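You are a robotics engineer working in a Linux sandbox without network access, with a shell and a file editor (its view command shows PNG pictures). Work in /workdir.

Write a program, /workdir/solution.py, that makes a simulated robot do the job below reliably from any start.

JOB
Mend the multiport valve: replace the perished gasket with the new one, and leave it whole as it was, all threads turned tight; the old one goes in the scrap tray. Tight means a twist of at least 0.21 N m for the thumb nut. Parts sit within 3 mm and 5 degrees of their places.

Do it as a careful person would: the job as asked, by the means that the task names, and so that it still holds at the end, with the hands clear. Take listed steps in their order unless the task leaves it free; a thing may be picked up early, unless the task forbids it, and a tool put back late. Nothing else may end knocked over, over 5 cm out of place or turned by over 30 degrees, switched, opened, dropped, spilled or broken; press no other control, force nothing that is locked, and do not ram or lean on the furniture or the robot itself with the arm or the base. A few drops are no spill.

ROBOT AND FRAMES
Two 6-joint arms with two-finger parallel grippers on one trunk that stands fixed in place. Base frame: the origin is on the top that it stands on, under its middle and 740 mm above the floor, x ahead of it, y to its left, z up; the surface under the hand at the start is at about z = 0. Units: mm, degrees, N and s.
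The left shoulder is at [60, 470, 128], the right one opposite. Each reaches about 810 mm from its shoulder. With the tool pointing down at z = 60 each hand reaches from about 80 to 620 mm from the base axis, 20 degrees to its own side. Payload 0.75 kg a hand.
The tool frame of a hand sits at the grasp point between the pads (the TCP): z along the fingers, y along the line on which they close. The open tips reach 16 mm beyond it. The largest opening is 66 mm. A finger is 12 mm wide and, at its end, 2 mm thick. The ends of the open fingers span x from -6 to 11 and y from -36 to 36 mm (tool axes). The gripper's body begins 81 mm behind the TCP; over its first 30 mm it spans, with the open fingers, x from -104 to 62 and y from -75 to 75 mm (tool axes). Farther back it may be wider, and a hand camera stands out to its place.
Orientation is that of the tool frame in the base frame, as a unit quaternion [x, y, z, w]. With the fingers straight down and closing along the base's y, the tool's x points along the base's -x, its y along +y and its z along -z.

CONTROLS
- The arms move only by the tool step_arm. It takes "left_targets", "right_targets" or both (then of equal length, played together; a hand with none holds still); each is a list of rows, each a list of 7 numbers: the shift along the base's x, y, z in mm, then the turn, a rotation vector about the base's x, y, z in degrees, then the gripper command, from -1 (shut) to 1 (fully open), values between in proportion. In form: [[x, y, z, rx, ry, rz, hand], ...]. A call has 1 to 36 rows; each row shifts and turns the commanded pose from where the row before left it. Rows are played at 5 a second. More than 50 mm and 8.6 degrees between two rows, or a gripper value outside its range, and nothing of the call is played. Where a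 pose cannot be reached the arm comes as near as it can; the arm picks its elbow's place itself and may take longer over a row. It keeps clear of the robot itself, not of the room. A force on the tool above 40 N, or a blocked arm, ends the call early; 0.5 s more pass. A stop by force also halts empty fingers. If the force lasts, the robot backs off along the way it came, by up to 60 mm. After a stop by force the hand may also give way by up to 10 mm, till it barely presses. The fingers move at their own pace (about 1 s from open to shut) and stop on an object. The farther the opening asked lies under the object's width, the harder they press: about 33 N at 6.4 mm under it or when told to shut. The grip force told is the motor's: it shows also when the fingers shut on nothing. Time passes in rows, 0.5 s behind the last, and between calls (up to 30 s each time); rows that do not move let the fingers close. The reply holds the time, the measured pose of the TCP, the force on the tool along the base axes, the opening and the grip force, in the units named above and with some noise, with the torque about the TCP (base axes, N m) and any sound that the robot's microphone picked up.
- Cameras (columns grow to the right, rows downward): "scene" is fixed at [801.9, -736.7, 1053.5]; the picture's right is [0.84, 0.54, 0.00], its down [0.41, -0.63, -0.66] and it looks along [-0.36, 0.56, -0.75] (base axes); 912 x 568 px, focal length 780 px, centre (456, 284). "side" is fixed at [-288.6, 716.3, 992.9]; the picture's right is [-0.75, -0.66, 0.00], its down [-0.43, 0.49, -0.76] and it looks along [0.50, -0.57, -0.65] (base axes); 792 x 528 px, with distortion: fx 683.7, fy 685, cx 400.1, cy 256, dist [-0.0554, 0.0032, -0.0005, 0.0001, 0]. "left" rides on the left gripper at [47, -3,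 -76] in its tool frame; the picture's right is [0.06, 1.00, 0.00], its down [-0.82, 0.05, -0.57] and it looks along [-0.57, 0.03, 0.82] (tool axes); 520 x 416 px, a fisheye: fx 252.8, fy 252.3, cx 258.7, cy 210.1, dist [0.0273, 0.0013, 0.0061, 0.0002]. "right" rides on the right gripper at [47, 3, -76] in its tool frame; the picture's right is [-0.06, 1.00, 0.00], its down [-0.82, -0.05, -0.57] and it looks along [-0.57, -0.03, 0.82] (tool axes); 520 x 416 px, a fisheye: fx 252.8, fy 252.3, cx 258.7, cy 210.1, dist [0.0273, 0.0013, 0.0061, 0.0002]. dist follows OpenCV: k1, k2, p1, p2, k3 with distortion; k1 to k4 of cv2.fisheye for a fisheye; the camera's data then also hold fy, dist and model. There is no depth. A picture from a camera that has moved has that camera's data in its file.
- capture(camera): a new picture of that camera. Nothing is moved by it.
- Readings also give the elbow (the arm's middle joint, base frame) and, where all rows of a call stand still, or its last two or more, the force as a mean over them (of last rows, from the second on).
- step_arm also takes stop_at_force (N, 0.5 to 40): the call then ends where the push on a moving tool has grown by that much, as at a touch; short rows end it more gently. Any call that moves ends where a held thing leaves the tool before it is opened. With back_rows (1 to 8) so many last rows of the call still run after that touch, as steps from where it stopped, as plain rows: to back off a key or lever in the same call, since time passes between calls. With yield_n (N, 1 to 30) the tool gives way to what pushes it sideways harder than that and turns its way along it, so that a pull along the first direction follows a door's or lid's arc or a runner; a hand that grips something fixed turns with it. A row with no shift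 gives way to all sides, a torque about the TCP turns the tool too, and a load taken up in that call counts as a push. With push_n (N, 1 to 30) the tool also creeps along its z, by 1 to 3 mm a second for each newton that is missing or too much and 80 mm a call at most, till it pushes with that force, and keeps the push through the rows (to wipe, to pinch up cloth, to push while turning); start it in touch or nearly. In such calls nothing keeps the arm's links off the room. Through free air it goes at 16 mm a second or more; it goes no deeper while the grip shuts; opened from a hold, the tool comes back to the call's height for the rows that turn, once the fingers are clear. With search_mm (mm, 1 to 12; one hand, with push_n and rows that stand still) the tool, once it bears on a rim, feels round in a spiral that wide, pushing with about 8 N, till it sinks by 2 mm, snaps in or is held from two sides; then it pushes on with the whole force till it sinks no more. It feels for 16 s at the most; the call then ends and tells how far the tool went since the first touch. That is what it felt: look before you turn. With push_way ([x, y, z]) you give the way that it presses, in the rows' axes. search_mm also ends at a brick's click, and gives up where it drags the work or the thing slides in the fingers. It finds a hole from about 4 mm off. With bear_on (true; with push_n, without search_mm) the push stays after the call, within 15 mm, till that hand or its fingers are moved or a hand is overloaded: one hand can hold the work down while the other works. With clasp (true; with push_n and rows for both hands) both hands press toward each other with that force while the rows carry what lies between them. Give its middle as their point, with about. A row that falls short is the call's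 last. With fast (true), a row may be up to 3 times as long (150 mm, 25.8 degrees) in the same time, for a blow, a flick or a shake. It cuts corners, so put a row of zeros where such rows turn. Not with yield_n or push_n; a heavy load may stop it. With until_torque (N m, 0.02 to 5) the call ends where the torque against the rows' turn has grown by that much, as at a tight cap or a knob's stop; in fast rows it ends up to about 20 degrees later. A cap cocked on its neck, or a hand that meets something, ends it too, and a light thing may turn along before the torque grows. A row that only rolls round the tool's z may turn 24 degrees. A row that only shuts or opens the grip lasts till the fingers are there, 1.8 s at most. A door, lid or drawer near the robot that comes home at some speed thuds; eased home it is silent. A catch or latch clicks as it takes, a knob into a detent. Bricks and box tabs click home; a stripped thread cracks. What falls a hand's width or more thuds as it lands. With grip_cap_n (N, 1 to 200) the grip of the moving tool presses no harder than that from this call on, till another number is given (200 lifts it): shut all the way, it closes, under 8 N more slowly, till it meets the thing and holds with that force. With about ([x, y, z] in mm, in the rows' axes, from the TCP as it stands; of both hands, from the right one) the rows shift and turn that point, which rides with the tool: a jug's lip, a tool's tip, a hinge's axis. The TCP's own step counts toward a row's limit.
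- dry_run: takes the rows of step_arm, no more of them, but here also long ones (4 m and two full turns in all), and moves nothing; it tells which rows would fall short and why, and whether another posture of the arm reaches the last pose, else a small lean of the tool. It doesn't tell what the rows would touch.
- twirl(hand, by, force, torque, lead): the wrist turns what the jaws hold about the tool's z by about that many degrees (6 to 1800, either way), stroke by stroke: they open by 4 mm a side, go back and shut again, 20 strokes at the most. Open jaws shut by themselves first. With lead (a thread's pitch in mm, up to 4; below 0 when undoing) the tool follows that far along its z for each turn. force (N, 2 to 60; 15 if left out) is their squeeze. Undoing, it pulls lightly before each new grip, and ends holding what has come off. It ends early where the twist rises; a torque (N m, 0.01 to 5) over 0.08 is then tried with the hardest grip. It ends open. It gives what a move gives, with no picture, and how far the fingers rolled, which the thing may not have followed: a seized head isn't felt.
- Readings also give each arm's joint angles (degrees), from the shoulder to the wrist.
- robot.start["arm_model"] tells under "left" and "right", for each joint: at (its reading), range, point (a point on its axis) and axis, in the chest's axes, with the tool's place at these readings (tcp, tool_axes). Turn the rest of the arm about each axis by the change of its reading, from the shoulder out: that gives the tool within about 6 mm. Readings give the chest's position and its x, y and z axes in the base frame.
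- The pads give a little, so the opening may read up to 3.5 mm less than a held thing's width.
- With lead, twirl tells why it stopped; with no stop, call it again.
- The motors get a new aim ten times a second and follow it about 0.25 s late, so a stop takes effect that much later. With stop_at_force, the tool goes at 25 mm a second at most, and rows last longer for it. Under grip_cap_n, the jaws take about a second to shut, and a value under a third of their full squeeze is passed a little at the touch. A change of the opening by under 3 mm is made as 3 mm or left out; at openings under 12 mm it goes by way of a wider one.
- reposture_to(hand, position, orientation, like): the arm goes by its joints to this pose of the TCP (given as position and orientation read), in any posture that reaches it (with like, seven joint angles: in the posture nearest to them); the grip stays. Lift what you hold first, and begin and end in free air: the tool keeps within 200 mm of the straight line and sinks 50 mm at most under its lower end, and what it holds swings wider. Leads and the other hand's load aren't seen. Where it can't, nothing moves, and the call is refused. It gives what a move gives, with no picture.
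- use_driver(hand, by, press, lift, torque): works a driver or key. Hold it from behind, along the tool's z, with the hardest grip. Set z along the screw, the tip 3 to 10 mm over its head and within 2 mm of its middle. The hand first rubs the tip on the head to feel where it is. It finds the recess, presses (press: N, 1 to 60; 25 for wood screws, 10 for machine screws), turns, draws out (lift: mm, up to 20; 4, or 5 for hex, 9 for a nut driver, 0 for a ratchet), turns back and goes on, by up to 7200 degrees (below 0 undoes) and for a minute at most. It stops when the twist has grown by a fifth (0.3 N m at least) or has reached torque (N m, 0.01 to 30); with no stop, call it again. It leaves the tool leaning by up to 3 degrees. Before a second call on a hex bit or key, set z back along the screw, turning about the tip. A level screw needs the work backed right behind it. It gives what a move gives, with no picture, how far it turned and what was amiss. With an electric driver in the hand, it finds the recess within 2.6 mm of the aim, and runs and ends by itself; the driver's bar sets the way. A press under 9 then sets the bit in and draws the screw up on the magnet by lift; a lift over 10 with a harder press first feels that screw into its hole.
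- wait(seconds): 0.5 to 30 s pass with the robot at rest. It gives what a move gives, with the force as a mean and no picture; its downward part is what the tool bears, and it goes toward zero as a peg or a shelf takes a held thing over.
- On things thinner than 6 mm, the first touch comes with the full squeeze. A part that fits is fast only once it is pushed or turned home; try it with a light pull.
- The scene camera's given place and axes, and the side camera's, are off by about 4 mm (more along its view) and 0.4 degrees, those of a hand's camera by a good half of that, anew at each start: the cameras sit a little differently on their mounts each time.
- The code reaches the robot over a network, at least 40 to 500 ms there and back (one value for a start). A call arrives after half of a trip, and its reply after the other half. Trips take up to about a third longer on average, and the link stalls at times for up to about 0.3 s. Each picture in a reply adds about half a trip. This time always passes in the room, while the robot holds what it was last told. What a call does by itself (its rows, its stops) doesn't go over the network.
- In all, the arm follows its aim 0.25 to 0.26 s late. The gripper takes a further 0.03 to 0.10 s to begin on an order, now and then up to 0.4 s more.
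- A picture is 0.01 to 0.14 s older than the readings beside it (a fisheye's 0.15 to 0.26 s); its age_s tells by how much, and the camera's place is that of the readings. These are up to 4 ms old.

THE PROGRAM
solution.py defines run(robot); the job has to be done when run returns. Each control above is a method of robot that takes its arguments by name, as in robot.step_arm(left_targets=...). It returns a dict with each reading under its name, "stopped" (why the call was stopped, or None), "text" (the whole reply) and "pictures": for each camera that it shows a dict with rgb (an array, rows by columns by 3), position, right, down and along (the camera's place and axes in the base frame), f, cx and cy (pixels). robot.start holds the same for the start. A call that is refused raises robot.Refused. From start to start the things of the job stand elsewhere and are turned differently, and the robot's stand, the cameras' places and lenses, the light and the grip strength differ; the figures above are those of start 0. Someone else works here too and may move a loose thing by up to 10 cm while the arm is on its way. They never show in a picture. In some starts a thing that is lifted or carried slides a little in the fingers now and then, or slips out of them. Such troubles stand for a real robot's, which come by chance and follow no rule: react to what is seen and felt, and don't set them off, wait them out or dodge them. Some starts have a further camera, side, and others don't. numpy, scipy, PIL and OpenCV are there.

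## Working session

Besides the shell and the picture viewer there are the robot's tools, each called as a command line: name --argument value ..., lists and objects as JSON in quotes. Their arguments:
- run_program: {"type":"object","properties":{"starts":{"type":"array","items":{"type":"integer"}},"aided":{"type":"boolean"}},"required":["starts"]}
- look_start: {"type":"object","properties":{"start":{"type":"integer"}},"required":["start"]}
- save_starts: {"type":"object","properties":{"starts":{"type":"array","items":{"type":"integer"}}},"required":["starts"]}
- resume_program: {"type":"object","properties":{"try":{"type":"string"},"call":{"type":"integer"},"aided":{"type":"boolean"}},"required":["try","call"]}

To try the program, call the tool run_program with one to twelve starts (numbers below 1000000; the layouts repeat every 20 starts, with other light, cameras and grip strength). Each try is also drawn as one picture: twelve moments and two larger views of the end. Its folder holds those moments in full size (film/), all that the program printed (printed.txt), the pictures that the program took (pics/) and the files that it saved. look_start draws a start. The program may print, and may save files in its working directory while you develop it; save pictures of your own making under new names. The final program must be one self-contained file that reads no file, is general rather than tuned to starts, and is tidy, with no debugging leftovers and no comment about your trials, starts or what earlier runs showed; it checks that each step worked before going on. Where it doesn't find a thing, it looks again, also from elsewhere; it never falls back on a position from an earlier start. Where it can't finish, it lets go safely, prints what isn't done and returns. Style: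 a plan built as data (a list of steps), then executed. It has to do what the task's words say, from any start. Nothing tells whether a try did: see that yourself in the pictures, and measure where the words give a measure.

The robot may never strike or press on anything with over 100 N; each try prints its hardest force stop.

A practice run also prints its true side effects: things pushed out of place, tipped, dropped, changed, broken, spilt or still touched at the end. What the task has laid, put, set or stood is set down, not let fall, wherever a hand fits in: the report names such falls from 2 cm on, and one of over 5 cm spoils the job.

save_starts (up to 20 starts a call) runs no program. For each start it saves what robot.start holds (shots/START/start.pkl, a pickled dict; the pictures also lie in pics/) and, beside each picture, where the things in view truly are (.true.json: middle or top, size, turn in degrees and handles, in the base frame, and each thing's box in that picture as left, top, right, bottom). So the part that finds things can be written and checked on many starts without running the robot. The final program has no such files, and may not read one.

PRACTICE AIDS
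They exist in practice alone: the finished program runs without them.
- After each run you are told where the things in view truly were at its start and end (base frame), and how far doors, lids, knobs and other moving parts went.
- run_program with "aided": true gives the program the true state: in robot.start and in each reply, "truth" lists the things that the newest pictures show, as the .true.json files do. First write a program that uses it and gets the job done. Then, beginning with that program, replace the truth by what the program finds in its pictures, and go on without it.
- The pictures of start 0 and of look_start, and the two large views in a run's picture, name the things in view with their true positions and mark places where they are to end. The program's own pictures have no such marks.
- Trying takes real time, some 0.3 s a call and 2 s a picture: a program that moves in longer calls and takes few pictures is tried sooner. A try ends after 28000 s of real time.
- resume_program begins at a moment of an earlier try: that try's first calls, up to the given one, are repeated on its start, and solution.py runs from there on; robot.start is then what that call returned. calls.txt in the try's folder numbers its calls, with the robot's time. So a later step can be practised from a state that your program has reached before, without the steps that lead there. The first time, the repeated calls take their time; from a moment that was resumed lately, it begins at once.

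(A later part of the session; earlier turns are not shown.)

```bash
cd /workdir; cat dev/geom.py dev/solid.py dev/fit.py
```

```text
from dataclasses import dataclass
from functools import partial

import cv2
import numpy as np
from scipy.spatial.transform import Rotation


# ---------------------------------------------------------------- poses

def pose(p=(0, 0, 0), R=None):
    """A 4 x 4 pose from a place and a rotation matrix."""
    T = np.eye(4)
    T[:3, 3] = p
    if R is not None:
        T[:3, :3] = R
    return T


def turn(axis, degrees):
    return cv2.Rodrigues(np.radians(degrees) * np.eye(3)["xyz".index(axis)])[0]


def flat(x, y, z=0.0, yaw=0.0):
    """An upright pose."""
    return pose((x, y, z), turn("z", yaw))


def raised(T, height):
    return pose((0, 0, height)) @ T


def inv(T):
    return pose(-T[:3, :3].T @ T[:3, 3], T[:3, :3].T)


def apply(T, points):
    return np.asarray(points, float) @ T[:3, :3].T + T[:3, 3]


def nudge(d):
    """The pose of a six-vector: a shift in mm and a rotation vector in degrees."""
    return pose(d[:3], cv2.Rodrigues(np.radians(np.asarray(d[3:6], float)))[0])


def twist(T):
    """The six-vector of a pose."""
    return np.r_[T[:3, 3], np.degrees(cv2.Rodrigues(T[:3, :3])[0][:, 0])]


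def yaw_of(T):
    return float(np.degrees(np.arctan2(T[1, 0], T[0, 0])))


def tilt_of(T):
    return float(np.degrees(np.arccos(np.clip(T[2, 2], -1, 1))))


def wrap(angle, period=360.0):
    return (angle + period / 2) % period - period / 2


def polar(radius, degrees, z=0.0):
    return np.array([radius * np.cos(np.radians(degrees)), radius * np.sin(np.radians(degrees)), z])


def norm(v):
    return float(np.linalg.norm(v))


# ---------------------------------------------------------------- pictures

class View:
    """A picture and its camera; T is the camera's pose in the base frame."""

    def __init__(self, picture):
        self.rgb = picture["rgb"].astype(np.float32)
        self.height, self.width = self.rgb.shape[:2]
        axes = np.array([picture["right"], picture["down"], picture["along"]], float).T
        self.T = pose(picture["position"], Rotation.from_matrix(axes).as_matrix())
        self.focal = np.array([picture["f"], picture.get("fy", picture["f"])], float)
        self.centre = np.array([picture["cx"], picture["cy"]], float) - 0.5
        self.fisheye = picture.get("model") == "fisheye"
        self.dist = np.array(picture.get("dist", np.zeros(5)), float)
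        self.clear = np.ones((self.height, self.width), np.uint8)
        self.likeness = None

    def _bend(self, r):
        """The lens's factor at an angle (fisheye) or a tangent (other lenses)."""
        k, r2 = self.dist, r * r
        if self.fisheye:
            return 1 + r2 * (k[0] + r2 * (k[1] + r2 * (k[2] + r2 * k[3])))
        return 1 + r2 * (k[0] + r2 * (k[1] + r2 * k[4]))

    def pixels(self, q):
        """Pixels of points given in the camera's frame."""
        side = np.hypot(q[:, 0], q[:, 1]) + 1e-9
        r = np.arctan2(side, q[:, 2]) if self.fisheye else np.minimum(side / np.maximum(q[:, 2], 1e-6), 1.5)
        return self.centre + self.focal * q[:, :2] * (r * self._bend(r) / side)[:, None]

    def rays(self, uv):
        """Unit rays through pixels, in the camera's frame."""
        xy = (np.asarray(uv, float) - self.centre) / self.focal
        seen = np.hypot(xy[:, 0], xy[:, 1]) + 1e-9
        r = seen
        for _ in range(6):
            r = seen / self._bend(r)
        angle = r if self.fisheye else np.arctan(r)
        return np.c_[xy * (np.sin(angle) / seen)[:, None], np.cos(angle)]

    def project(self, points):
        return self.pixels(apply(inv(self.T), np.atleast_2d(points)))

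    def hide(self, points):
        """Leave out of account the part of the picture that these points span."""
        local = apply(inv(self.T), points)
        uv = self.pixels(local[local[:, 2] > 5])
        if len(uv):
            cv2.fillConvexPoly(self.clear, cv2.convexHull(np.round(uv).astype(np.int32)), 0)

    def colours(self, uv, image=None):
        uv = np.asarray(uv, np.float32)
        grid = uv.reshape(len(uv), -1, 2)
        image = self.rgb if image is None else image
        out = cv2.remap(image, grid, None, cv2.INTER_LINEAR, borderMode=cv2.BORDER_REPLICATE)
        return out.reshape(uv.shape[:-1] + image.shape[2:])

    def shows(self, uv):
        """Which pixels lie in the picture and are not hidden by the hand."""
        u, v = np.round(uv[..., 0]).astype(int), np.round(uv[..., 1]).astype(int)
        inside = (u >= 2) & (u < self.width - 2) & (v >= 2) & (v < self.height - 2)
        return inside & (self.clear[np.clip(v, 0, self.height - 1), np.clip(u, 0, self.width - 1)] > 0)
from geom import *


# ---------------------------------------------------------------- solid models

PAINT = {"table": (140, 143, 145), "plate": (180, 180, 180), "beige": (178, 162, 128),
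         "black": (54, 56, 58), "blue": (52, 98, 185), "red": (192, 46, 42), "brass": (185, 135, 35),
         "steel": (190, 190, 190), "card": (165, 118, 76), "white": (225, 222, 210),
         "worn": (120, 98, 62), "pit": (70, 60, 45), "paper": (182, 177, 168)}
PAINTS = list(PAINT)
COLOURS = np.array(list(PAINT.values()), float)


def tube(paint, radius, z0, z1, at=(0, 0), bore=0.0, frame=np.eye(4), edges=True):
    """A cylinder, solid or bored, along the z of its frame."""
    return (True, frame @ pose((at[0], at[1], (z0 + z1) / 2)), (radius, bore, (z1 - z0) / 2), paint, edges)


def prism(paint, corners, z0, z1, frame=np.eye(4), edges=True):
    """An upright prism on a convex polygon, whose corners go round to the left."""
    corners = np.array(corners, float)
    middle = corners.mean(0)
    return (False, frame @ pose((*middle, (z0 + z1) / 2)), (corners - middle, (z1 - z0) / 2), paint, edges)


def block(paint, xs, ys, zs, frame=np.eye(4), edges=True):
    return prism(paint, [(xs[0], ys[0]), (xs[1], ys[0]), (xs[1], ys[1]), (xs[0], ys[1])], *zs, frame, edges)


def cast(solids, eye, rays):
    """Distance, paint and normal of what each ray meets first; the table lies at z = 0."""
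    count = len(rays)
    far = np.where(rays[:, 2] < -1e-3, -eye[2] / np.minimum(rays[:, 2], -1e-3), 1e5)
    paint = np.zeros(count, int)
    normal = np.tile([0.0, 0.0, 1.0], (count, 1))
    for round_, T, size, colour, _ in solids:
        to = T[:3, 3] - eye
        reach2 = size[-1] ** 2 + (size[0] ** 2 if round_ else (size[0] ** 2).sum(1).max())
        along = rays @ to
        near = np.flatnonzero(to @ to - along ** 2 <= reach2)
        if not len(near):
            continue
        o, d = -to @ T[:3, :3], rays[near] @ T[:3, :3]
        d = np.where(np.abs(d) < 1e-9, 1e-9, d)
        t, n = _hit_tube(o, d, *size) if round_ else _hit_prism(o, d, *size)
        first = (t > 0) & (t < far[near])
        near = near[first]
        far[near], paint[near], normal[near] = t[first], PAINTS.index(colour), n[first] @ T[:3, :3].T
    return far, paint, normal


def _normals(corners):
    sides = (np.roll(corners, -1, 0) - corners)[:, ::-1] * [1, -1]
    return sides / np.linalg.norm(sides, axis=1)[:, None]


def _hit_prism(o, d, corners, half):
    sides = _normals(corners)
    faces = np.vstack([np.c_[sides, np.zeros(len(sides))], [0, 0, 1], [0, 0, -1]])
    rate = d @ faces.T + 1e-12
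    t = (np.r_[(sides * corners).sum(1), half, half] - faces @ o) / rate
    enter, leave = np.where(rate < 0, t, -np.inf), np.where(rate > 0, t, np.inf)
    return np.where(enter.max(1) <= leave.min(1), enter.max(1), np.inf), faces[enter.argmax(1)]


def _hit_tube(o, d, radius, bore, half):
    t = (-np.sign(d[:, 2]) * half - o[2]) / d[:, 2]
    r = np.hypot(*(o[:2] + t[:, None] * d[:, :2]).T)
    t = np.where((r <= radius) & (r >= bore), t, np.inf)
    n = -np.sign(d) * [0, 0, 1]
    a, b = (d[:, :2] ** 2).sum(1), d[:, :2] @ o[:2]
    for wall, side in ((radius, -1), (bore, 1)):
        if wall > 0:
            disc = b * b - a * (o[:2] @ o[:2] - wall ** 2)
            tw = (-b + side * np.sqrt(np.maximum(disc, 0))) / a
            p = o + tw[:, None] * d
            hit = (disc > 0) & (np.abs(p[:, 2]) <= half) & (tw > 0) & (tw < t)
            t = np.where(hit, tw, t)
            n[hit] = -side * p[hit] * [1, 1, 0] / wall
    return t, n


def outline(solids, eye, step):
    """Points and tangents, about step mm apart, on the solids' edges as seen from eye."""
    points, tangents = [], []
    for round_, T, size, _, edges in solids:
        if not edges:
            continue
        p, t = [], []

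        def line(a, b):
            n = max(1, int(norm(b - a) / step + 0.37))
            p.append(a + (b - a) * ((np.arange(n) + 0.5) / n)[:, None])
            t.append(np.tile((b - a) / norm(b - a), (n, 1)))

        if round_:
            radius, bore, half = size
            o = (eye - T[:3, 3]) @ T[:3, :3]
            for r in (radius, bore) if bore else (radius,):
                a = np.linspace(0, 2 * np.pi, max(8, int(2 * np.pi * r / step + 0.37)), endpoint=False)
                for z in (half, -half):
                    p.append(np.c_[r * np.cos(a), r * np.sin(a), np.full(len(a), z)])
                    t.append(np.c_[-np.sin(a), np.cos(a), np.zeros(len(a))])
            spread = np.degrees(np.arccos(min(1.0, radius / (norm(o[:2]) + 1e-9))))
            for side in (-spread, spread):
                a = np.degrees(np.arctan2(o[1], o[0])) + side
                line(polar(radius, a, -half), polar(radius, a, half))
        else:
            corners, half = size
            for a, b in zip(corners, np.roll(corners, -1, 0)):
                line(np.r_[a, half], np.r_[b, half])
                if half > 0.2:
                    line(np.r_[a, -half], np.r_[b, -half])
                    line(np.r_[a, -half], np.r_[a, half])
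        points.append(apply(T, np.vstack(p)))
        tangents.append(np.vstack(t) @ T[:3, :3].T)
    return np.vstack(points), np.vstack(tangents)


def distance(solids, points):
    """How far each point is from the nearest of the solids; below 0 inside."""
    nearest = np.full(len(points), np.inf)
    for round_, T, size, _, _ in solids:
        p = (points - T[:3, 3]) @ T[:3, :3]
        if round_:
            r = np.hypot(p[:, 0], p[:, 1])
            side = np.maximum(r - size[0], size[1] - r) if size[1] else r - size[0]
        else:
            sides = _normals(size[0])
            side = (p[:, :2] @ sides.T - (sides * size[0]).sum(1)).max(1)
        end = np.abs(p[:, 2]) - size[-1]
        nearest = np.minimum(nearest, np.where((side > 0) & (end > 0), np.hypot(side, end), np.maximum(side, end)))
    return nearest


def shade(paint, normal):
    """The colour to expect of a surface: upright faces are darker than those that face up."""
    return COLOURS[paint] * (0.68 + 0.32 * normal[:, 2:3])


def placed(solids, T):
    return [(round_, T @ local, *rest) for round_, local, *rest in solids]
from solid import *


# ---------------------------------------------------------------- fitting models to pictures

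OPPONENT = np.array([[1, 1, 1], [1, 0, -1], [1, -2, 1]]) * np.array([[1 / 3], [0.9], [0.5]])


def tone(rgb):
    """Log brightness and two log colour ratios; their steps don't depend on light or colour cast."""
    return np.log(np.maximum(rgb, 0) + 14.0) @ OPPONENT.T


class Thing:
    """A model at a pose. doubt: how far off the pose may be, along and about the axes of a pivot in its frame."""

    def __init__(self, solids, T, doubt=None, edges=True, pivot=np.eye(4)):
        self.solids, self.T, self.pivot = solids, T.copy(), pivot
        self.edges = edges and any(solid[4] for solid in solids)
        self.doubt = None if doubt is None else np.array(doubt, float)
        self.due, self.seen, self.support = 0.0, 0, 0.0  # edge points that should show, that do, and the share


class Edges:
    """The model edges that a view should show, with the colours expected on their two sides."""

    def __init__(self, view, things, spacing=4.0):
        eye, to_camera = view.T[:3, 3], inv(view.T)
        world = [s for thing in things for s in placed(thing.solids, thing.T)]
        points, tangents, owner = [], [], []
        for k, thing in enumerate(things):
            if thing.edges:
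                away = max(norm(thing.T[:3, 3] + thing.T[:3, :3] @ thing.solids[-1][1][:3, 3] - eye), 60.0)
                p, t = outline(placed(thing.solids, thing.T), eye, spacing * away / view.focal[0])
                points.append(p), tangents.append(t), owner.append(np.full(len(p), k))
        points, tangents, owner = np.vstack(points), np.vstack(tangents), np.concatenate(owner)
        q = apply(to_camera, points)
        uv = view.pixels(q)
        way = view.pixels(apply(to_camera, points + 0.05 * tangents)) - uv
        length = np.linalg.norm(way, axis=1)
        away = np.linalg.norm(q, axis=1)
        normal = way[:, ::-1] * [1, -1] / (length[:, None] + 1e-12)
        keep = (q[:, 2] > 5) & (length * away / view.focal[0] > 0.012)
        keep &= view.shows(uv + 3 * normal) & view.shows(uv - 3 * normal)
        keep[keep] = cast(world, eye, (points[keep] - eye) / away[keep, None])[0] > away[keep] - 0.25
        index = np.flatnonzero(keep)
        sides = np.vstack([uv[index] + s * normal[index] for s in (-2.0, -0.4, 0.4, 2.0)])
        _, paint, facing = cast(world, eye, view.rays(sides) @ view.T[:3, :3].T)
        far_a, a, b, far_b = np.split(tone(shade(paint, facing)), 4)
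        size = np.linalg.norm(b - a, axis=1)
        clean = np.linalg.norm(far_a - a, axis=1) + np.linalg.norm(far_b - b, axis=1) < 0.45 * size
        good = (size > 0.12) & clean
        index = index[good]
        self.points, self.uv, self.normal, self.owner = points[index], uv[index], normal[index], owner[index]
        self.step = (far_b - far_a)[good]

    def response(self, before, after):
        """From 0 to 1: how like the expected step the one from before to after is."""
        size = np.linalg.norm(self.step, axis=1)[:, None]
        d = after - before
        along = np.einsum("nkc,nc->nk", d, self.step) / size
        across = np.sqrt(np.maximum((d * d).sum(2) - along ** 2, 0))
        return np.clip((along - 0.7 * across) / (0.5 * size + 0.04), 0, 1)

    def match(self, view, reach):
        """For each edge point, how far along its normal the picture's edge lies, and a weight."""
        offsets = np.arange(-reach - 3, reach + 3.01, 0.5)
        line = self.uv[:, None] + offsets[None, :, None] * self.normal[:, None]
        across = self.normal[:, None, ::-1] * [1, -1]
        rgb = sum(view.colours(line + k * across) for k in (-1.0, 0.0, 1.0)) / 3
        tones = tone(rgb)
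        before, after = (tones[:, 1:-11] + tones[:, 2:-10]) / 2, (tones[:, 10:-2] + tones[:, 11:-1]) / 2
        like = self.response(before, after) * view.shows(line[:, 6:-6])
        change = rgb[:, 10:-2] - rgb[:, 2:-10]
        change /= np.linalg.norm(change, axis=2, keepdims=True) + 1e-6
        slopes = [((rgb[:, 7 + k:len(offsets) - 5 + k] - rgb[:, 5 + k:len(offsets) - 7 + k]) * change).sum(2)
                  for k in (-1, 0, 1)]
        peak = (slopes[1] >= slopes[0]) & (slopes[1] > slopes[2]) & (slopes[1] > 1.5)
        middle = offsets[6:-6]
        score = like * peak * (1 - 0.5 * (middle / (reach + 0.5)) ** 2) * slopes[1].clip(0) ** 0.25
        rows, best = np.arange(len(score)), score.argmax(1)
        lo, mid, hi = (s[rows, best] for s in slopes)
        fine = 0.25 * (hi - lo) / np.maximum(2 * mid - lo - hi, 1e-6)
        weight = np.where(score[rows, best] > 0, like[rows, best] * np.clip(mid / 12, 0, 1), 0)
        return middle[best] + np.clip(fine, -0.5, 0.5), weight


def fit(view, things, doubt=None, reaches=(6, 4, 2.5, 2), pivot=np.eye(4), spacing=4.0):
    """Move the camera (by doubt, about pivot in its frame) and the doubtful things onto the picture's edges."""
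    loose = [k for k, thing in enumerate(things) if thing.doubt is not None]
    doubts = np.concatenate([np.full(6, 1e-6) if doubt is None else np.array(doubt, float)]
                            + [things[k].doubt for k in loose]).clip(1e-6)
    home = [view.T @ pivot] + [things[k].T @ things[k].pivot for k in loose]
    x, back = np.zeros(len(doubts)), inv(pivot)
    info = np.diag(doubts ** -2.0)
    for reach in reaches:
        edges = Edges(view, things, spacing)
        if len(edges.uv) < 8:
            return None
        offset, weight = edges.match(view, reach)
        goal = (edges.uv * edges.normal).sum(1) + offset
        mine = [edges.owner == k for k in loose]
        local = [apply(inv(things[k].T @ things[k].pivot), edges.points[m]) for k, m in zip(loose, mine)]

        def misfit(x):
            points = edges.points.copy()
            for j, m in enumerate(mine):
                points[m] = apply(home[j + 1] @ nudge(x[6 * j + 6:6 * j + 12]), local[j])
            uv = view.pixels(apply(inv(home[0] @ nudge(x[:6]) @ back), points))
            return (uv * edges.normal).sum(1) - goal

        r = misfit(x)
        J = np.zeros((len(r), len(x)))
        for i in np.flatnonzero(doubts > 1e-5):
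            J[:, i] = (misfit(x + 0.01 * np.eye(len(x))[i]) - r) / 0.01
        dx = np.zeros(len(x))
        for scale in np.geomspace(reach, max(0.25 * reach, 0.6), 6):
            w = weight / (1 + ((r + J @ dx) / scale) ** 2) ** 2 / max(scale, 1.0) ** 2
            info = J.T @ (J * w[:, None]) + np.diag(doubts ** -2.0)
            dx = -np.linalg.solve(info, J.T @ (w * r) + x / doubts ** 2)
        x = x + dx
        view.T = home[0] @ nudge(x[:6]) @ back
        for j, k in enumerate(loose):
            things[k].T = home[j + 1] @ nudge(x[6 * j + 6:6 * j + 12]) @ inv(things[k].pivot)
    edges.miss, edges.weight = r + J @ dx, weight
    agree = (np.abs(edges.miss) < 1.0) & (weight > 0.15)
    contrast = np.minimum(np.linalg.norm(edges.step, axis=1) / 0.6, 1) ** 2
    view.covariance = np.linalg.inv(info)[:6, :6]
    for k, thing in enumerate(things):
        mine = edges.owner == k
        thing.due, thing.seen = contrast[mine].sum(), int(agree[mine].sum())
        thing.support = contrast[mine & agree].sum() / max(thing.due, 1.0)
    return edges
```

```bash
cd /workdir; cat dev/hand.py dev/parts.py dev/find.py; cat dev/mk.sh dev/devrun.py dev/build.py
```

```text
from fit import *


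# ---------------------------------------------------------------- the hand in its own camera

FINGER_EDGES = np.array([[[9.8, -0.18, 16.45], [0.12, 0.08, 15.79]],
                         [[-2.74, -0.42, 11.48], [-22.38, -5.89, -42.95]],
                         [[9.54, -4.4, 11.18], [17.03, -20.26, -25.8]]])
FINGER_SHAPE = np.array([[18.6, -23.6, -33.0], [9.2, -2.4, 16.6], [10.2, 0.1, 16.6], [-1.0, 0.2, 16.0],
                         [-26.0, -6.7, -53.0], [-22.0, -6.0, -80.0]])


def mount_of(side):
    """The hand camera's nominal pose in the tool frame."""
    s = 1 if side == "right" else -1
    axes = np.array([[-0.0602 * s, -0.8168, -0.5738], [0.9982, -0.0493 * s, -0.0346 * s], [0.0, -0.5748, 0.8183]])
    return pose((47.0, 2.85 * s, -75.6), Rotation.from_matrix(axes).as_matrix())


def hide_fingers(view, mount, gap):
    """Mark the fingers, the hand and the dark rim of the lens as hiding the picture."""
    view.clear[:] = 0
    cv2.circle(view.clear, tuple(int(c) for c in view.centre), int(1.1 * view.focal[0]), 1, -1)
    view.clear[385:] = 0
    t = np.linspace(0, 1, 8)[:, None, None]
    shape = (FINGER_SHAPE[:-1] * (1 - t) + FINGER_SHAPE[1:] * t).transpose(1, 0, 2).reshape(-1, 3)
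    for side, rim in ((1, -50), (-1, view.width + 50)):
        uv = view.pixels(apply(inv(mount), (shape - [0, gap / 2, 0]) * [1, side, 1]))
        corners = [[uv[-1, 0], 500], [rim, 500], [rim, uv[0, 1] - 6]]
        polygon = np.round(np.vstack([uv, corners])).astype(np.int32)
        cv2.fillPoly(view.clear, [polygon], 0)
        cv2.polylines(view.clear, [polygon], True, 0, 3)


def finger_edges(view, gap, mount):
    """Points on the fingers' edges in the camera's frame, and the edges' outward normals in the picture."""
    t = np.linspace(0.1, 0.9, 16)[:, None, None]
    line = (FINGER_EDGES[:, 0] * (1 - t) + FINGER_EDGES[:, 1] * t).reshape(-1, 3) - [0, gap / 2, 0]
    ahead = line + 0.002 * np.tile(FINGER_EDGES[:, 1] - FINGER_EDGES[:, 0], (16, 1))
    points, ahead = (apply(inv(mount), np.vstack([p, p * [1, -1, 1]])) for p in (line, ahead))
    way = view.pixels(ahead) - view.pixels(points)
    outward = np.r_[np.tile([1, 1, -1], 16), np.tile([-1, -1, 1], 16)]
    return points, way[:, ::-1] * [1, -1] * (outward / np.linalg.norm(way, axis=1))[:, None]


def fit_mount(shots, mount):
    """The hand camera's true pose in the tool frame, and the share of the fingers' edges that bear it out.

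    Shots are pairs of a view and the fingers' gap in it. A search over all likely shifts comes before the fine fit.
    """
    shifts, score = np.reshape(np.meshgrid(*[np.arange(-8, 8.1, 0.8)] * 3), (3, -1)).T, 0.0
    for view, gap in shots:
        points, normal = finger_edges(view, gap, mount)
        uv = view.pixels((points - shifts[:, None]).reshape(-1, 3)).reshape(len(shifts), -1, 2)
        light = np.log(view.rgb.mean(2) + 15)
        score += np.clip(view.colours(uv + 2 * normal, light) - view.colours(uv - 2 * normal, light), -0.05, 0.15).mean(1)
    doubt, x = np.array([2.5, 2.5, 2.5, 0.1, 0.1, 0.15]), np.r_[shifts[score.argmax()], 0, 0, 0]
    for reach in (4, 3, 2):
        rows, offsets = [], np.arange(-reach - 3, reach + 3.01, 0.5)
        for view, gap in shots:
            points, normal = finger_edges(view, gap, mount @ nudge(x))
            uv = view.pixels(points)
            grey = view.colours(uv[:, None] + offsets[None, :, None] * normal[:, None]).mean(2)
            slope, inner, outer = grey[:, 2:] - grey[:, :-2], grey[:, :-12], grey[:, 12:]
            k, best = np.arange(len(uv)), (slope[:, 5:-5] / (inner + 15) ** 1.5).argmax(1)
            lo, mid, hi = (slope[k, best + j] for j in (4, 5, 6))
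            miss = -offsets[6:-6][best] - np.clip(0.25 * (hi - lo) / np.maximum(2 * mid - lo - hi, 1e-6), -0.5, 0.5)
            J = [((view.pixels(apply(inv(nudge(0.01 * e)), points)) - uv) * normal).sum(1) / 0.01 for e in np.eye(6)]
            rows.append(np.c_[np.array(J).T, miss][(outer[k, best] > 1.15 * inner[k, best]) & (mid > 3)])
        rows, dx = np.vstack(rows), np.zeros(6)
        J, miss = rows[:, :6], rows[:, 6]
        for scale in np.geomspace(reach, max(0.15 * reach, 0.4), 8):
            w = 1 / (1 + ((miss + J @ dx) / scale) ** 2) ** 2 / max(scale, 0.7) ** 2
            dx = -np.linalg.solve(J.T @ (J * w[:, None]) + np.diag(doubt ** -2), J.T @ (w * miss) + x / doubt ** 2)
        x = x + dx
    return mount @ nudge(x), (np.abs(miss + J @ dx) < 0.7).sum() / (96 * len(shots))
from hand import *


# ---------------------------------------------------------------- the things of the job
# Each model has its origin on its axis, at its underside; the arrows and the lever point along -x.

STUDS = [polar(84, angle) for angle in (0, 115, -115)]
SPOKES = [flat(0, 0, 0, 72 * k) for k in range(5)]
EARS = [flat(0, 0, 0, angle) for angle in (0, 115, -115)]
PORTS = [flat(0, 0, 34, angle) @ pose(R=turn("y", 90)) for angle in (0, 90, -90)]


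def arrow(tip, base, half_width, z):
    return prism("red", [(-tip, 0), (-base, -half_width), (-base, half_width)], z, z + 0.1)


def wheel(paint):
    return ([tube(paint, 52.0, 0, 8, bore=46.4)] + [block(paint, (12, 47), (-2.6, 2.6), (0, 8), f) for f in SPOKES]
            + [tube(paint, 12.9, 0, 8, bore=7.0)])


BODY = ([block("plate", (-84.7, 84.7), (-84.7, 84.7), (0, 4.2)), tube("beige", 59, 4.2, 67.5, bore=45.2)]
        + [tube("beige", 21.5, 50, 98.7, bore=17, frame=f) for f in PORTS]
        + [tube("black", 25.2, 85.7, 97.8, bore=21, frame=f) for f in PORTS]
        + [tube("beige", 11.0, 65.7, 75, (84, 0), frame=f) for f in EARS]
        + [block("beige", (55, 84), (-10.9, 10.9), (65.7, 75), f) for f in EARS]
        + [tube("steel", 2.3, 75, 93, (84, 0), frame=f) for f in EARS]
        + [tube("beige", 63.8, 67.5, 75, bore=52.8)])
CHAMBERS = ([tube("pit", 45.1, 20, 68, bore=44.9, edges=False), tube("pit", 45, 20, 30, edges=False),
             tube("beige", 52.8, 68, 69, bore=45), arrow(62.5, 54.6, 4.8, 75)]
            + [block("beige", (10, 46), (-3.5, 3.5), (68.7, 69), f) for f in SPOKES]
            + [block("pit", (10, 45), (-3.5, 3.5), (30, 68.7), f, edges=False) for f in SPOKES]
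            + [tube("pit", 13.1, 30, 68.7, edges=False), tube("beige", 13.1, 68.7, 69), tube("steel", 5.5, 69, 81.4)])
COVER = ([tube("black", 10.9, 0, 5.6, (84, 0), 4.0, f) for f in EARS]
         + [block("black", (55, 78.5), (-8.8, 8.8), (0, 5.6), f) for f in EARS]
         + [tube("black", 62.9, 0, 5.6, bore=54), tube("black", 57.4, 5.6, 32, bore=9.6),
            tube("black", 19.5, 32, 49.6, bore=9.6)])
ROTOR = [tube("white", 50.2, 0, 7.8), arrow(45, 21.5, 10.9, 7.8), arrow(5.6, -3.9, 4.2, 66), tube("white", 8.9, 7.8, 66)]
NUT = [tube("brass", 9.0, 0, 3.3), tube("brass", 5.9, 3.3, 31.3), tube("blue", 14.3, 31.3, 46)]
LEVER = [block("red", (-65.1, 0), (-7.7, 7.7), (7, 17.5)), tube("red", 14.95, 0.8, 18.7)]
CARD = [tube("card", 62, 0, 3, edges=False)]
TRAY = ([block("red", (far - 2.5, far), (-half, half), (4, 32), flat(0, 0, 0, 45 * k))
         for k, (far, half) in enumerate([(78.5, 71.5), (106.0, 5.0)] * 4)]
        + [block("red", (-75, 75), (-75, 75), (0, 4), edges=False)])
LEAFLET = [block("paper", (-96, 96), (-210, 210), (0, 2)),
           block("paper", (0, 3), (-210, 210), (0, 304), pose((-96, 0, 2), turn("y", 30)))]
ROBOT = [tube("black", 55, 0, 90), tube("black", 30, 90, 700)] + [tube("black", 105, 0, 100, (60, y)) for y in (470, -470)]


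@dataclass(eq=False)
class Kind:
    """A kind of thing: how it looks, how the hand takes it and how it goes into its seat."""
    solids: list
    paints: tuple = ()        # the colours by which it is found
    period: float = 360.0     # the turn after which it looks the same; 0 if it is round
    sketch: list = None       # a plainer model to find it by
    rests: tuple = (np.eye(4),)  # the ways in which it can lie on the table
    stages: tuple = ()        # the ways in which it is put down to be taken anew, if they are not its rests
    packing: list = None      # what it comes on, 12 mm over the table
    grips: list = ()          # where the middle of the pads goes, with the heading of the hand
    pad: float = 0.0          # how far ahead of the TCP that middle is
    width: float = 0.0        # the fingers' gap when they hold it
    opening: float = 0.0      # the fingers' gap round it
    mouths: tuple = ()        # the heights over its seat at which it enters something
    lift: float = 40.0        # how far it is lifted to come clear of its seat

    def __post_init__(self):
        self.shell = outline([(*solid[:4], True) for solid in self.solids], np.array([0, 0, 2e4]), 9.0)[0]
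        self.size = float(np.linalg.norm(self.shell, axis=1).max())

    def middle(self, T):
        """The base's axes at the middle of a thing that has the pose T, in the thing's frame."""
        return pose((0, 0, self.shell[:, 2].mean()), T[:3, :3].T)


def all_round(height):
    return [flat(0, 0, height, heading) for heading in range(0, 360, 15)]


def gasket(paint, packing=None):
    return Kind(wheel(paint), (paint,), 72.0, packing=packing, pad=13.5, width=4.2, opening=18.0,
                grips=[f @ flat(25, 0, 6, heading) for f in SPOKES for heading in (0, 180)], mouths=(14, 6))


SEATS = {"lever": flat(0, 0, 129), "cover": flat(0, 0, 75), "rotor": flat(0, 0, 77),
         "old gasket": flat(0, 0, 69), "new gasket": flat(0, 0, 69),
         **{f"nut {k + 1}": flat(*stud[:2], 81) for k, stud in enumerate(STUDS)}}
THREAD = 6.0  # the height, and the number of turns, between a nut that rests on its stud and a tight one
NUTS = [name for name in SEATS if name.startswith("nut")]
UPRIGHT, LYING, ROLLING, TIPPING, UPENDED = (pose((0, 0, z), turn("y", tilt)) for z, tilt in
                                             ((0, 0), (9.2, 81.5), (14.3, 90), (32.4, 115), (46, 180)))
KINDS = {
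    "lever": Kind(LEVER, ("red",), rests=(pose((0, 0, -0.3), turn("y", -3.5)),), pad=7.5, width=28.9, opening=46.0,
                  grips=[flat(0, 0, 12.5, a + b) for a in (0, 180) for b in (0, 20, -20)], mouths=(14,)),
    "cover": Kind(COVER, ("black",), grips=all_round(42), pad=9, width=39.4, opening=56.0, mouths=(42, 18), lift=85.0),
    "rotor": Kind(ROTOR, ("white", "red"), grips=all_round(58), pad=8, width=17.0, opening=36.0, mouths=(6,)),
    "old gasket": gasket("worn"),
    "new gasket": gasket("black", CARD),
    **dict.fromkeys(NUTS, Kind(NUT, ("blue", "brass"), 0.0, grips=all_round(39), pad=6.5, width=27.3, opening=42.0,
                               mouths=(6,), rests=(UPRIGHT, LYING, ROLLING, UPENDED),
                               stages=(UPRIGHT, LYING, TIPPING, UPENDED))),
    "card": Kind(CARD),
    "tray": Kind(TRAY, ("red",), 90.0, [block("red", (-80, 80), (-80, 80), (0, 18))]),
    "leaflet": Kind(LEAFLET),
    "robot": Kind(ROBOT),
    "body": Kind(BODY + CHAMBERS),
}
VALVE = Kind(BODY + [s for name in ["cover", *NUTS, "lever"] for s in placed(KINDS[name].solids, SEATS[name])],
             ("blue", "red", "black"))
from parts import *


# ---------------------------------------------------------------- finding things by their colours

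BENCH = np.array([[-40.0, 720.0], [-600.0, 600.0]])
TRIED = []  # DEV
RIVALS = ("table", "black", "blue", "red", "card")


def grid(bounds, cell, z=0.0):
    x, y = np.meshgrid(*(np.arange(lo, hi, cell) for lo, hi in bounds))
    return np.stack([x, y, np.full_like(x, z)], -1)


def likeness(view):
    """For each pixel, how likely each paint is, once the table has been made grey."""
    if view.likeness is None:
        uv = view.project(grid(BENCH, 8.0).reshape(-1, 3))
        seen = view.colours(uv[view.shows(uv)])
        tones = tone(seen)
        grey = seen[(np.abs(tones[:, 1:]).max(1) < 0.3) & (tones[:, 0] > 4.3)]
        gain = COLOURS[0] / np.median(grey, 0) if len(grey) > 20 else 1.0
        tones = tone(cv2.GaussianBlur(view.rgb, (0, 0), 0.7) * gain).astype(np.float32)
        odds = {}
        for name, paint in zip(PAINTS, tone(COLOURS) * [1, 0.85, 0.85] - [0.04, 0, 0]):
            spread = np.r_[0.22, np.full(2, 0.04 + 0.28 * norm(paint[1:]))]
            odds[name] = np.exp(-0.5 * (((tones - paint) / spread).astype(np.float32) ** 2).sum(2))
        rivals = sum(odds[name] for name in RIVALS) + 0.01
        view.likeness = {name: odd / (rivals + odd * (name not in RIVALS)) for name, odd in odds.items()}
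    return view.likeness


def plan_view(view, image, points, unseen):
    """What a picture-sized map holds at a grid of points."""
    local = apply(inv(view.T), points.reshape(-1, 3))
    uv = view.pixels(local).reshape(*points.shape[:2], 2)
    ahead = local[:, 2].reshape(points.shape[:2]) > 5
    return np.where(view.shows(uv) & ahead, view.colours(uv, image), unseen).astype(np.float32)


def stencils(solids, paints):
    """A model from above: the size of a cell, and for each telling paint and level a stencil that sums to zero."""
    eye = np.array([0, 0, 2e4])
    corners = outline(solids, eye, 10.0)[0]
    radius, height = np.hypot(*corners[:, :2].T).max(), corners[:, 2].max()
    cell, margin = max(2.0, radius / 32), 6 + 0.1 * radius
    half = int((radius + margin) / cell + 1) * cell
    cells = grid([(-half, half + 1)] * 2, cell)
    rays = cells.reshape(-1, 3) - eye
    rays /= np.linalg.norm(rays, axis=1)[:, None]
    far, paint, _ = cast(solids, eye, rays)
    z, paint = (eye[2] + far * rays[:, 2]).reshape(cells.shape[:2]), paint.reshape(cells.shape[:2])
    level, found = np.round(z / max(10.0, height / 6)), []
    around = cv2.getStructuringElement(cv2.MORPH_ELLIPSE, (2 * int(margin / cell) + 1,) * 2)
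    paints = [name for name in paints if (paint == PAINTS.index(name)).any()]
    for name in paints:
        mine = paint == PAINTS.index(name)
        parts = [mine & (level == k) for k in np.unique(level[mine])]
        parts = [part for part in parts if part.sum() > 0.1 * mine.sum()]
        for part in parts:
            beside = (cv2.dilate(part.astype(np.uint8), around) > 0) & ~mine
            stencil = part / part.sum() - beside / max(beside.sum(), 1)
            share = part.sum() / sum(p.sum() for p in parts) / len(paints)
            found.append((name, z[part].mean(), (share * stencil).astype(np.float32)))
    return cell, found


def candidates(view, solids, paints, turns, bounds, count=3):
    """The upright poses, best first, at which a model's colours show in a view, with their scores."""
    cell, parts = stencils(solids, paints)
    size = len(parts[0][2])
    bounds = np.array(bounds) + np.array([-0.5, 0.5]) * size * cell
    maps = [plan_view(view, likeness(view)[name], grid(bounds, cell, z), 0.2) for name, z, _ in parts]
    best, yaws = np.zeros_like(maps[0]), np.zeros_like(maps[0])
    for yaw in turns:
        M = cv2.getRotationMatrix2D(((size - 1) / 2,) * 2, -yaw, 1.0)
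        score = sum(cv2.filter2D(image, -1, cv2.warpAffine(stencil, M, (size, size)))
                    for image, (_, _, stencil) in zip(maps, parts))
        yaws[score > best] = yaw
        best = np.maximum(best, score)
    rim, found = size // 2, []
    best[:rim], best[-rim:], best[:, :rim], best[:, -rim:] = 0, 0, 0, 0
    for _ in range(count):
        _, score, _, (i, j) = cv2.minMaxLoc(best)
        found.append((flat(*(bounds[:, 0] + [i * cell, j * cell]), 0, yaws[j, i]), score))
        cv2.circle(best, (i, j), size // 4, 0, -1)
    return found


def guesses(view, kind, bounds, level=0.0, count=3):
    """The poses, with their scores, at which a thing of this kind may lie on a level."""
    found = []
    for rest in kind.rests:
        period = kind.period if abs(rest[2, 2]) > 0.999 else 360
        solids = placed(kind.sketch or kind.solids, raised(rest, level))
        found += [(T @ raised(rest, level), score)
                  for T, score in candidates(view, solids, kind.paints, np.arange(0, period or 1, 9.0), bounds, count)]
    return [guess for guess in found if guess[1] > 0.17]


def find(view, kind, guessed, others=()):
    """Of the guesses, the thing whose edges a view shows best; or None."""
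    found = []
    for T, score in guessed:
        height = apply(T, kind.shell)[:, 2].min()
        doubt = [7, 7, 2, 1, 1, 6] if height < 20 else [7, 7, 5, 5, 5, 6]
        thing = Thing(kind.solids, T, doubt, pivot=kind.middle(T))
        packing = [Thing(kind.packing, flat(*T[:2, 3]), None, False)] if kind.packing and 6 < height < 20 else []
        fit(view, [thing, *others, *packing], None, (10, 6, 4, 2.5, 2))
        thing.score = score  # DEV
        TRIED.append(thing)  # DEV
        if thing.seen >= 20 and thing.support > 0.5:
            found.append((thing.support + 0.5 * score, thing))
    return max(found, key=lambda pair: pair[0])[1] if found else None


class Floor:
    """Which parts of the table the pictures have shown bare, and which like paper."""
    CELL = 5.0
    BOUNDS = np.array([[-100.0, 900.0], [-700.0, 700.0]])

    def __init__(self):
        self.points = grid(self.BOUNDS, self.CELL)
        self.bare, self.paper = np.zeros((2, *self.points.shape[:2]), np.float32)

    def add(self, view):
        maps = likeness(view)
        self.bare = np.maximum(self.bare, plan_view(view, maps["table"] * (1 - maps["paper"]), self.points, 0))
        self.paper = np.maximum(self.paper, plan_view(view, maps["paper"], self.points, 0))

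    def at(self, image, points):
        i, j = np.round((points[..., :2] - self.BOUNDS[:, 0]) / self.CELL).astype(int).T
        return image[np.clip(j, 0, image.shape[0] - 1), np.clip(i, 0, image.shape[1] - 1)].T

    def leaflet(self):
        """Where a sheet of the leaflet's width stands facing the robot, with bare table before and beside it."""
        image = cv2.GaussianBlur(self.paper * (1 - self.bare) - self.bare, (0, 0), 1.0)
        front, side = np.linspace(-195, 195, 14), np.linspace(-85, -35, 4)
        rims = [np.array([(-96 + d, y, 0) for y in front] + [(x, s * (210 - d), 0) for x in side for s in (1, -1)])
                for d in (10, -14)]
        places, best = grid([(250, 760), (-300, 300)], self.CELL).reshape(-1, 1, 3), (0.0, None)
        for yaw in np.arange(-45, 46, 3.0):
            inner, outer = (self.at(image, places + rim @ turn("z", yaw).T).mean(1) for rim in rims)
            k = (inner - outer).argmax()
            best = max(best, (inner[k] - outer[k], flat(*places[k, 0], yaw)), key=lambda pair: pair[0])
        self.score = best[0]  # DEV
        return best[1] if best[0] > 0.45 else None
#!/bin/bash
# usage: mk.sh LAST [RUN STEP]
cd /workdir
R=None; [ -n "$2" ] && R="('$2', $3)"
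echo "RESUME, LAST, LIMIT = $R, $1, ${LIMIT:-4000}" > dev/cfg.py
python3 dev/build.py geom solid fit hand parts find arm room job harness cfg devrun && python3 -c "import solution"
[ -n "$2" ] && python3 -c "import pickle; print('call', pickle.load(open('/workdir/runs/$2/state.pkl','rb'))[$3]['call'])"
true


# DEV runner
import time as _time, copy as _copy
TRUE = {'lever': ('selector lever', (-26, 0, 10)), 'cover': ('valve cover', (18, 0, 25)), 'rotor': ('valve rotor', (0, 0, 33)),
        'old gasket': ('perished gasket', (0, 0, 4)), 'new gasket': ('new gasket', (0, 0, 4)), 'tray': ('scrap tray', (0, 0, 16)),
        'leaflet': ('leaflet', (0, 0, 133)), **{n: ('thumb nut', (0, 0, 23)) for n in NUTS}}
_ROBOT = None
def truth_of(part, T=None):
    if not _ROBOT.truth or part.name not in TRUE: return ''
    name, off = TRUE[part.name]; T = part.T if T is None else T; c = apply(T, off)
    ts = sorted((t for t in _ROBOT.truth if t['name'] == name), key=lambda t: norm(np.array(t['centre']) - c))
    if not ts: return 'unseen'
    t = ts[0]; return f"true {[int(x) for x in t['centre']]} y{wrap(t['yaw'] + 90):.0f} t{t['tilt']} err {c - np.array(t['centre'])}"
def _n(): return f'#{_ROBOT.n + BASE} t={_ROBOT.time:.0f}'
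_VIEWS = {}
def note_view(job, arm):
    _VIEWS[_ROBOT.n + BASE] = dict(side=arm.side, T=arm.T, mount=arm.mount, gap=arm.gap, load=arm.load.name if arm.load else None, parts={n: (p.T.copy(), p.state) for n, p in job.parts.items()})
def note_look(job, arm, things, shift, before, target):
    say(_n(), 'look', arm.side, 'arm', twist(inv(before) @ arm.T), ' '.join(f'{p.name}:{t.seen}/{t.support:.2f}' for p, t in things.items() if t.seen or p in (target, arm.load)))
    for p in (target, arm.load):
        if p in things: say('      ', p.name, 'moved', twist(inv(p.T) @ shift @ things[p].T), 'at', (shift @ things[p].T)[:3, 3], f'y{yaw_of(things[p].T):.0f} t{tilt_of(things[p].T):.1f}', truth_of(p, shift @ things[p].T))
def note_spot(job, part, thing):
    say(_n(), 'spot', part.name, *((thing.T[:3, 3], f'y{yaw_of(thing.T):.0f} t{tilt_of(thing.T):.0f}', thing.seen, thing.support, thing.score, truth_of(part, thing.T)) if thing else ('none',)))
def note_arm(job, arm, what, part):
    say(_n(), what, part.name, arm.side, 'T', arm.T[:3, 3], f'head {heading(arm.T):.0f} lean {180 - tilt_of(arm.T):.0f}', 'q', arm.q.round(0), 'gap', arm.gap)
def note_sink(job, arm, goal, height):
    d = arm.T @ arm.hold
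    say(_n(), f'   sink {height:.1f}', d[:3, 3] - goal[:3, 3], 'F', arm.reply[arm.side + '_force'])
def note_swing(sp, shut, stopped):
    a = sp.arm
    say(_n(), f'   swing {"shut" if shut else "open"} yaw {sp.yaw:.0f} turns {sp.nut.turns:.2f} tq {-a.wrist_torque:.2f}', 'off', gap_between(a.T @ pose((0, 0, 6.5)), sp.pose(sp.yaw, sp.nut.turns) @ pose((0, 0, 6.5))), 'gap', a.gap, 'F', a.reply[a.side + '_force'], 'STOP' if stopped else '')
def _freeze(m):
    d = dict(busy=m.busy.side if m.busy else None, floor=(m.room.floor.bare.astype(np.float16), m.room.floor.paper.astype(np.float16)),
             parts={n: {k: v for k, v in p.__dict__.items() if k != 'kind'} for n, p in m.parts.items()},
             arms=[{k: (v.name if k == 'load' and v else v) for k, v in a.__dict__.items() if k not in ('robot', 'reply')} for a in m.arms])
    return _copy.deepcopy(d)
def _thaw(robot, d):
    m = Mechanic.__new__(Mechanic); m.robot = robot; m.arms = []
    for ad in d['arms']:
        a = Arm.__new__(Arm); a.__dict__.update(ad); a.robot = robot; m.arms.append(a)
        if 'left_position' in robot.start: a.read(robot.start)
    m.room = Room(m.arms); m.parts = m.room.parts; m.body = m.parts['body']
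    m.room.floor.bare, m.room.floor.paper = (x.astype(np.float32) for x in d['floor'])
    for n, pd in d['parts'].items(): m.parts[n].__dict__.update(pd)
    for a in m.arms: a.load = m.parts[a.load] if a.load else None
    m.busy = next((a for a in m.arms if a.side == d['busy']), None)
    return m
def print(*a): say('PRINT', *a); _builtins.print(*a)
BASE = 0
def run(robot):
    global _ROBOT, BASE
    watchdog(LIMIT); robot = _ROBOT = Spy(robot); states, first, t0 = {}, 0, _time.time()
    try:
        if RESUME:
            states = _pickle.load(open(f'/workdir/runs/{RESUME[0]}/state.pkl', 'rb')); first = RESUME[1]
            BASE = states[first]['call']; m = _thaw(robot, states[first]); states = {k: v for k, v in states.items() if isinstance(k, int) and k <= first}
        else: m = Mechanic(robot)
        for k in range(first, min(LAST + 1, len(PLAN))):
            states[k] = dict(_freeze(m), call=robot.n + BASE); step = PLAN[k]
            say(f'==== step {k} {step[0].__name__} {step[1:]} {_n()} real {_time.time() - t0:.0f} cpu {_time.process_time():.0f}')
            if not m.attempt(*step):
                m.give_up(); print('Not done from step', k); break
            if k == 0: say('V', m.body.T[:3, 3], yaw_of(m.body.T), 'leaflet', m.parts['leaflet'].state, m.room.floor.score, yaw_of(m.parts['leaflet'].T), truth_of(m.parts['leaflet']), [a.error for a in m.arms])
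        else:
            states[k + 1] = dict(_freeze(m), call=robot.n + BASE); print('reached the end', _n(), f'real {_time.time() - t0:.0f}')
    except BaseException:
        say(_tb.format_exc()); _builtins.print('CRASH')
    finally:
        _signal.alarm(0); states['end'] = dict(_freeze(m), call=robot.n + BASE); states['views'] = _VIEWS; dump(robot, states)
import sys,re
mods=sys.argv[1:]; out=[]
for k,m in enumerate(mods):
    s=open(f'/workdir/dev/{m}.py').read()
    s=re.sub(r'^from (geom|solid|fit|hand|arm|model\w*|parts|find|room|job) import \*\n','',s,flags=re.M)
    out.append(s.strip('\n'))
open('/workdir/solution.py','w').write('\n\n\n'.join(out)+'\n')
```

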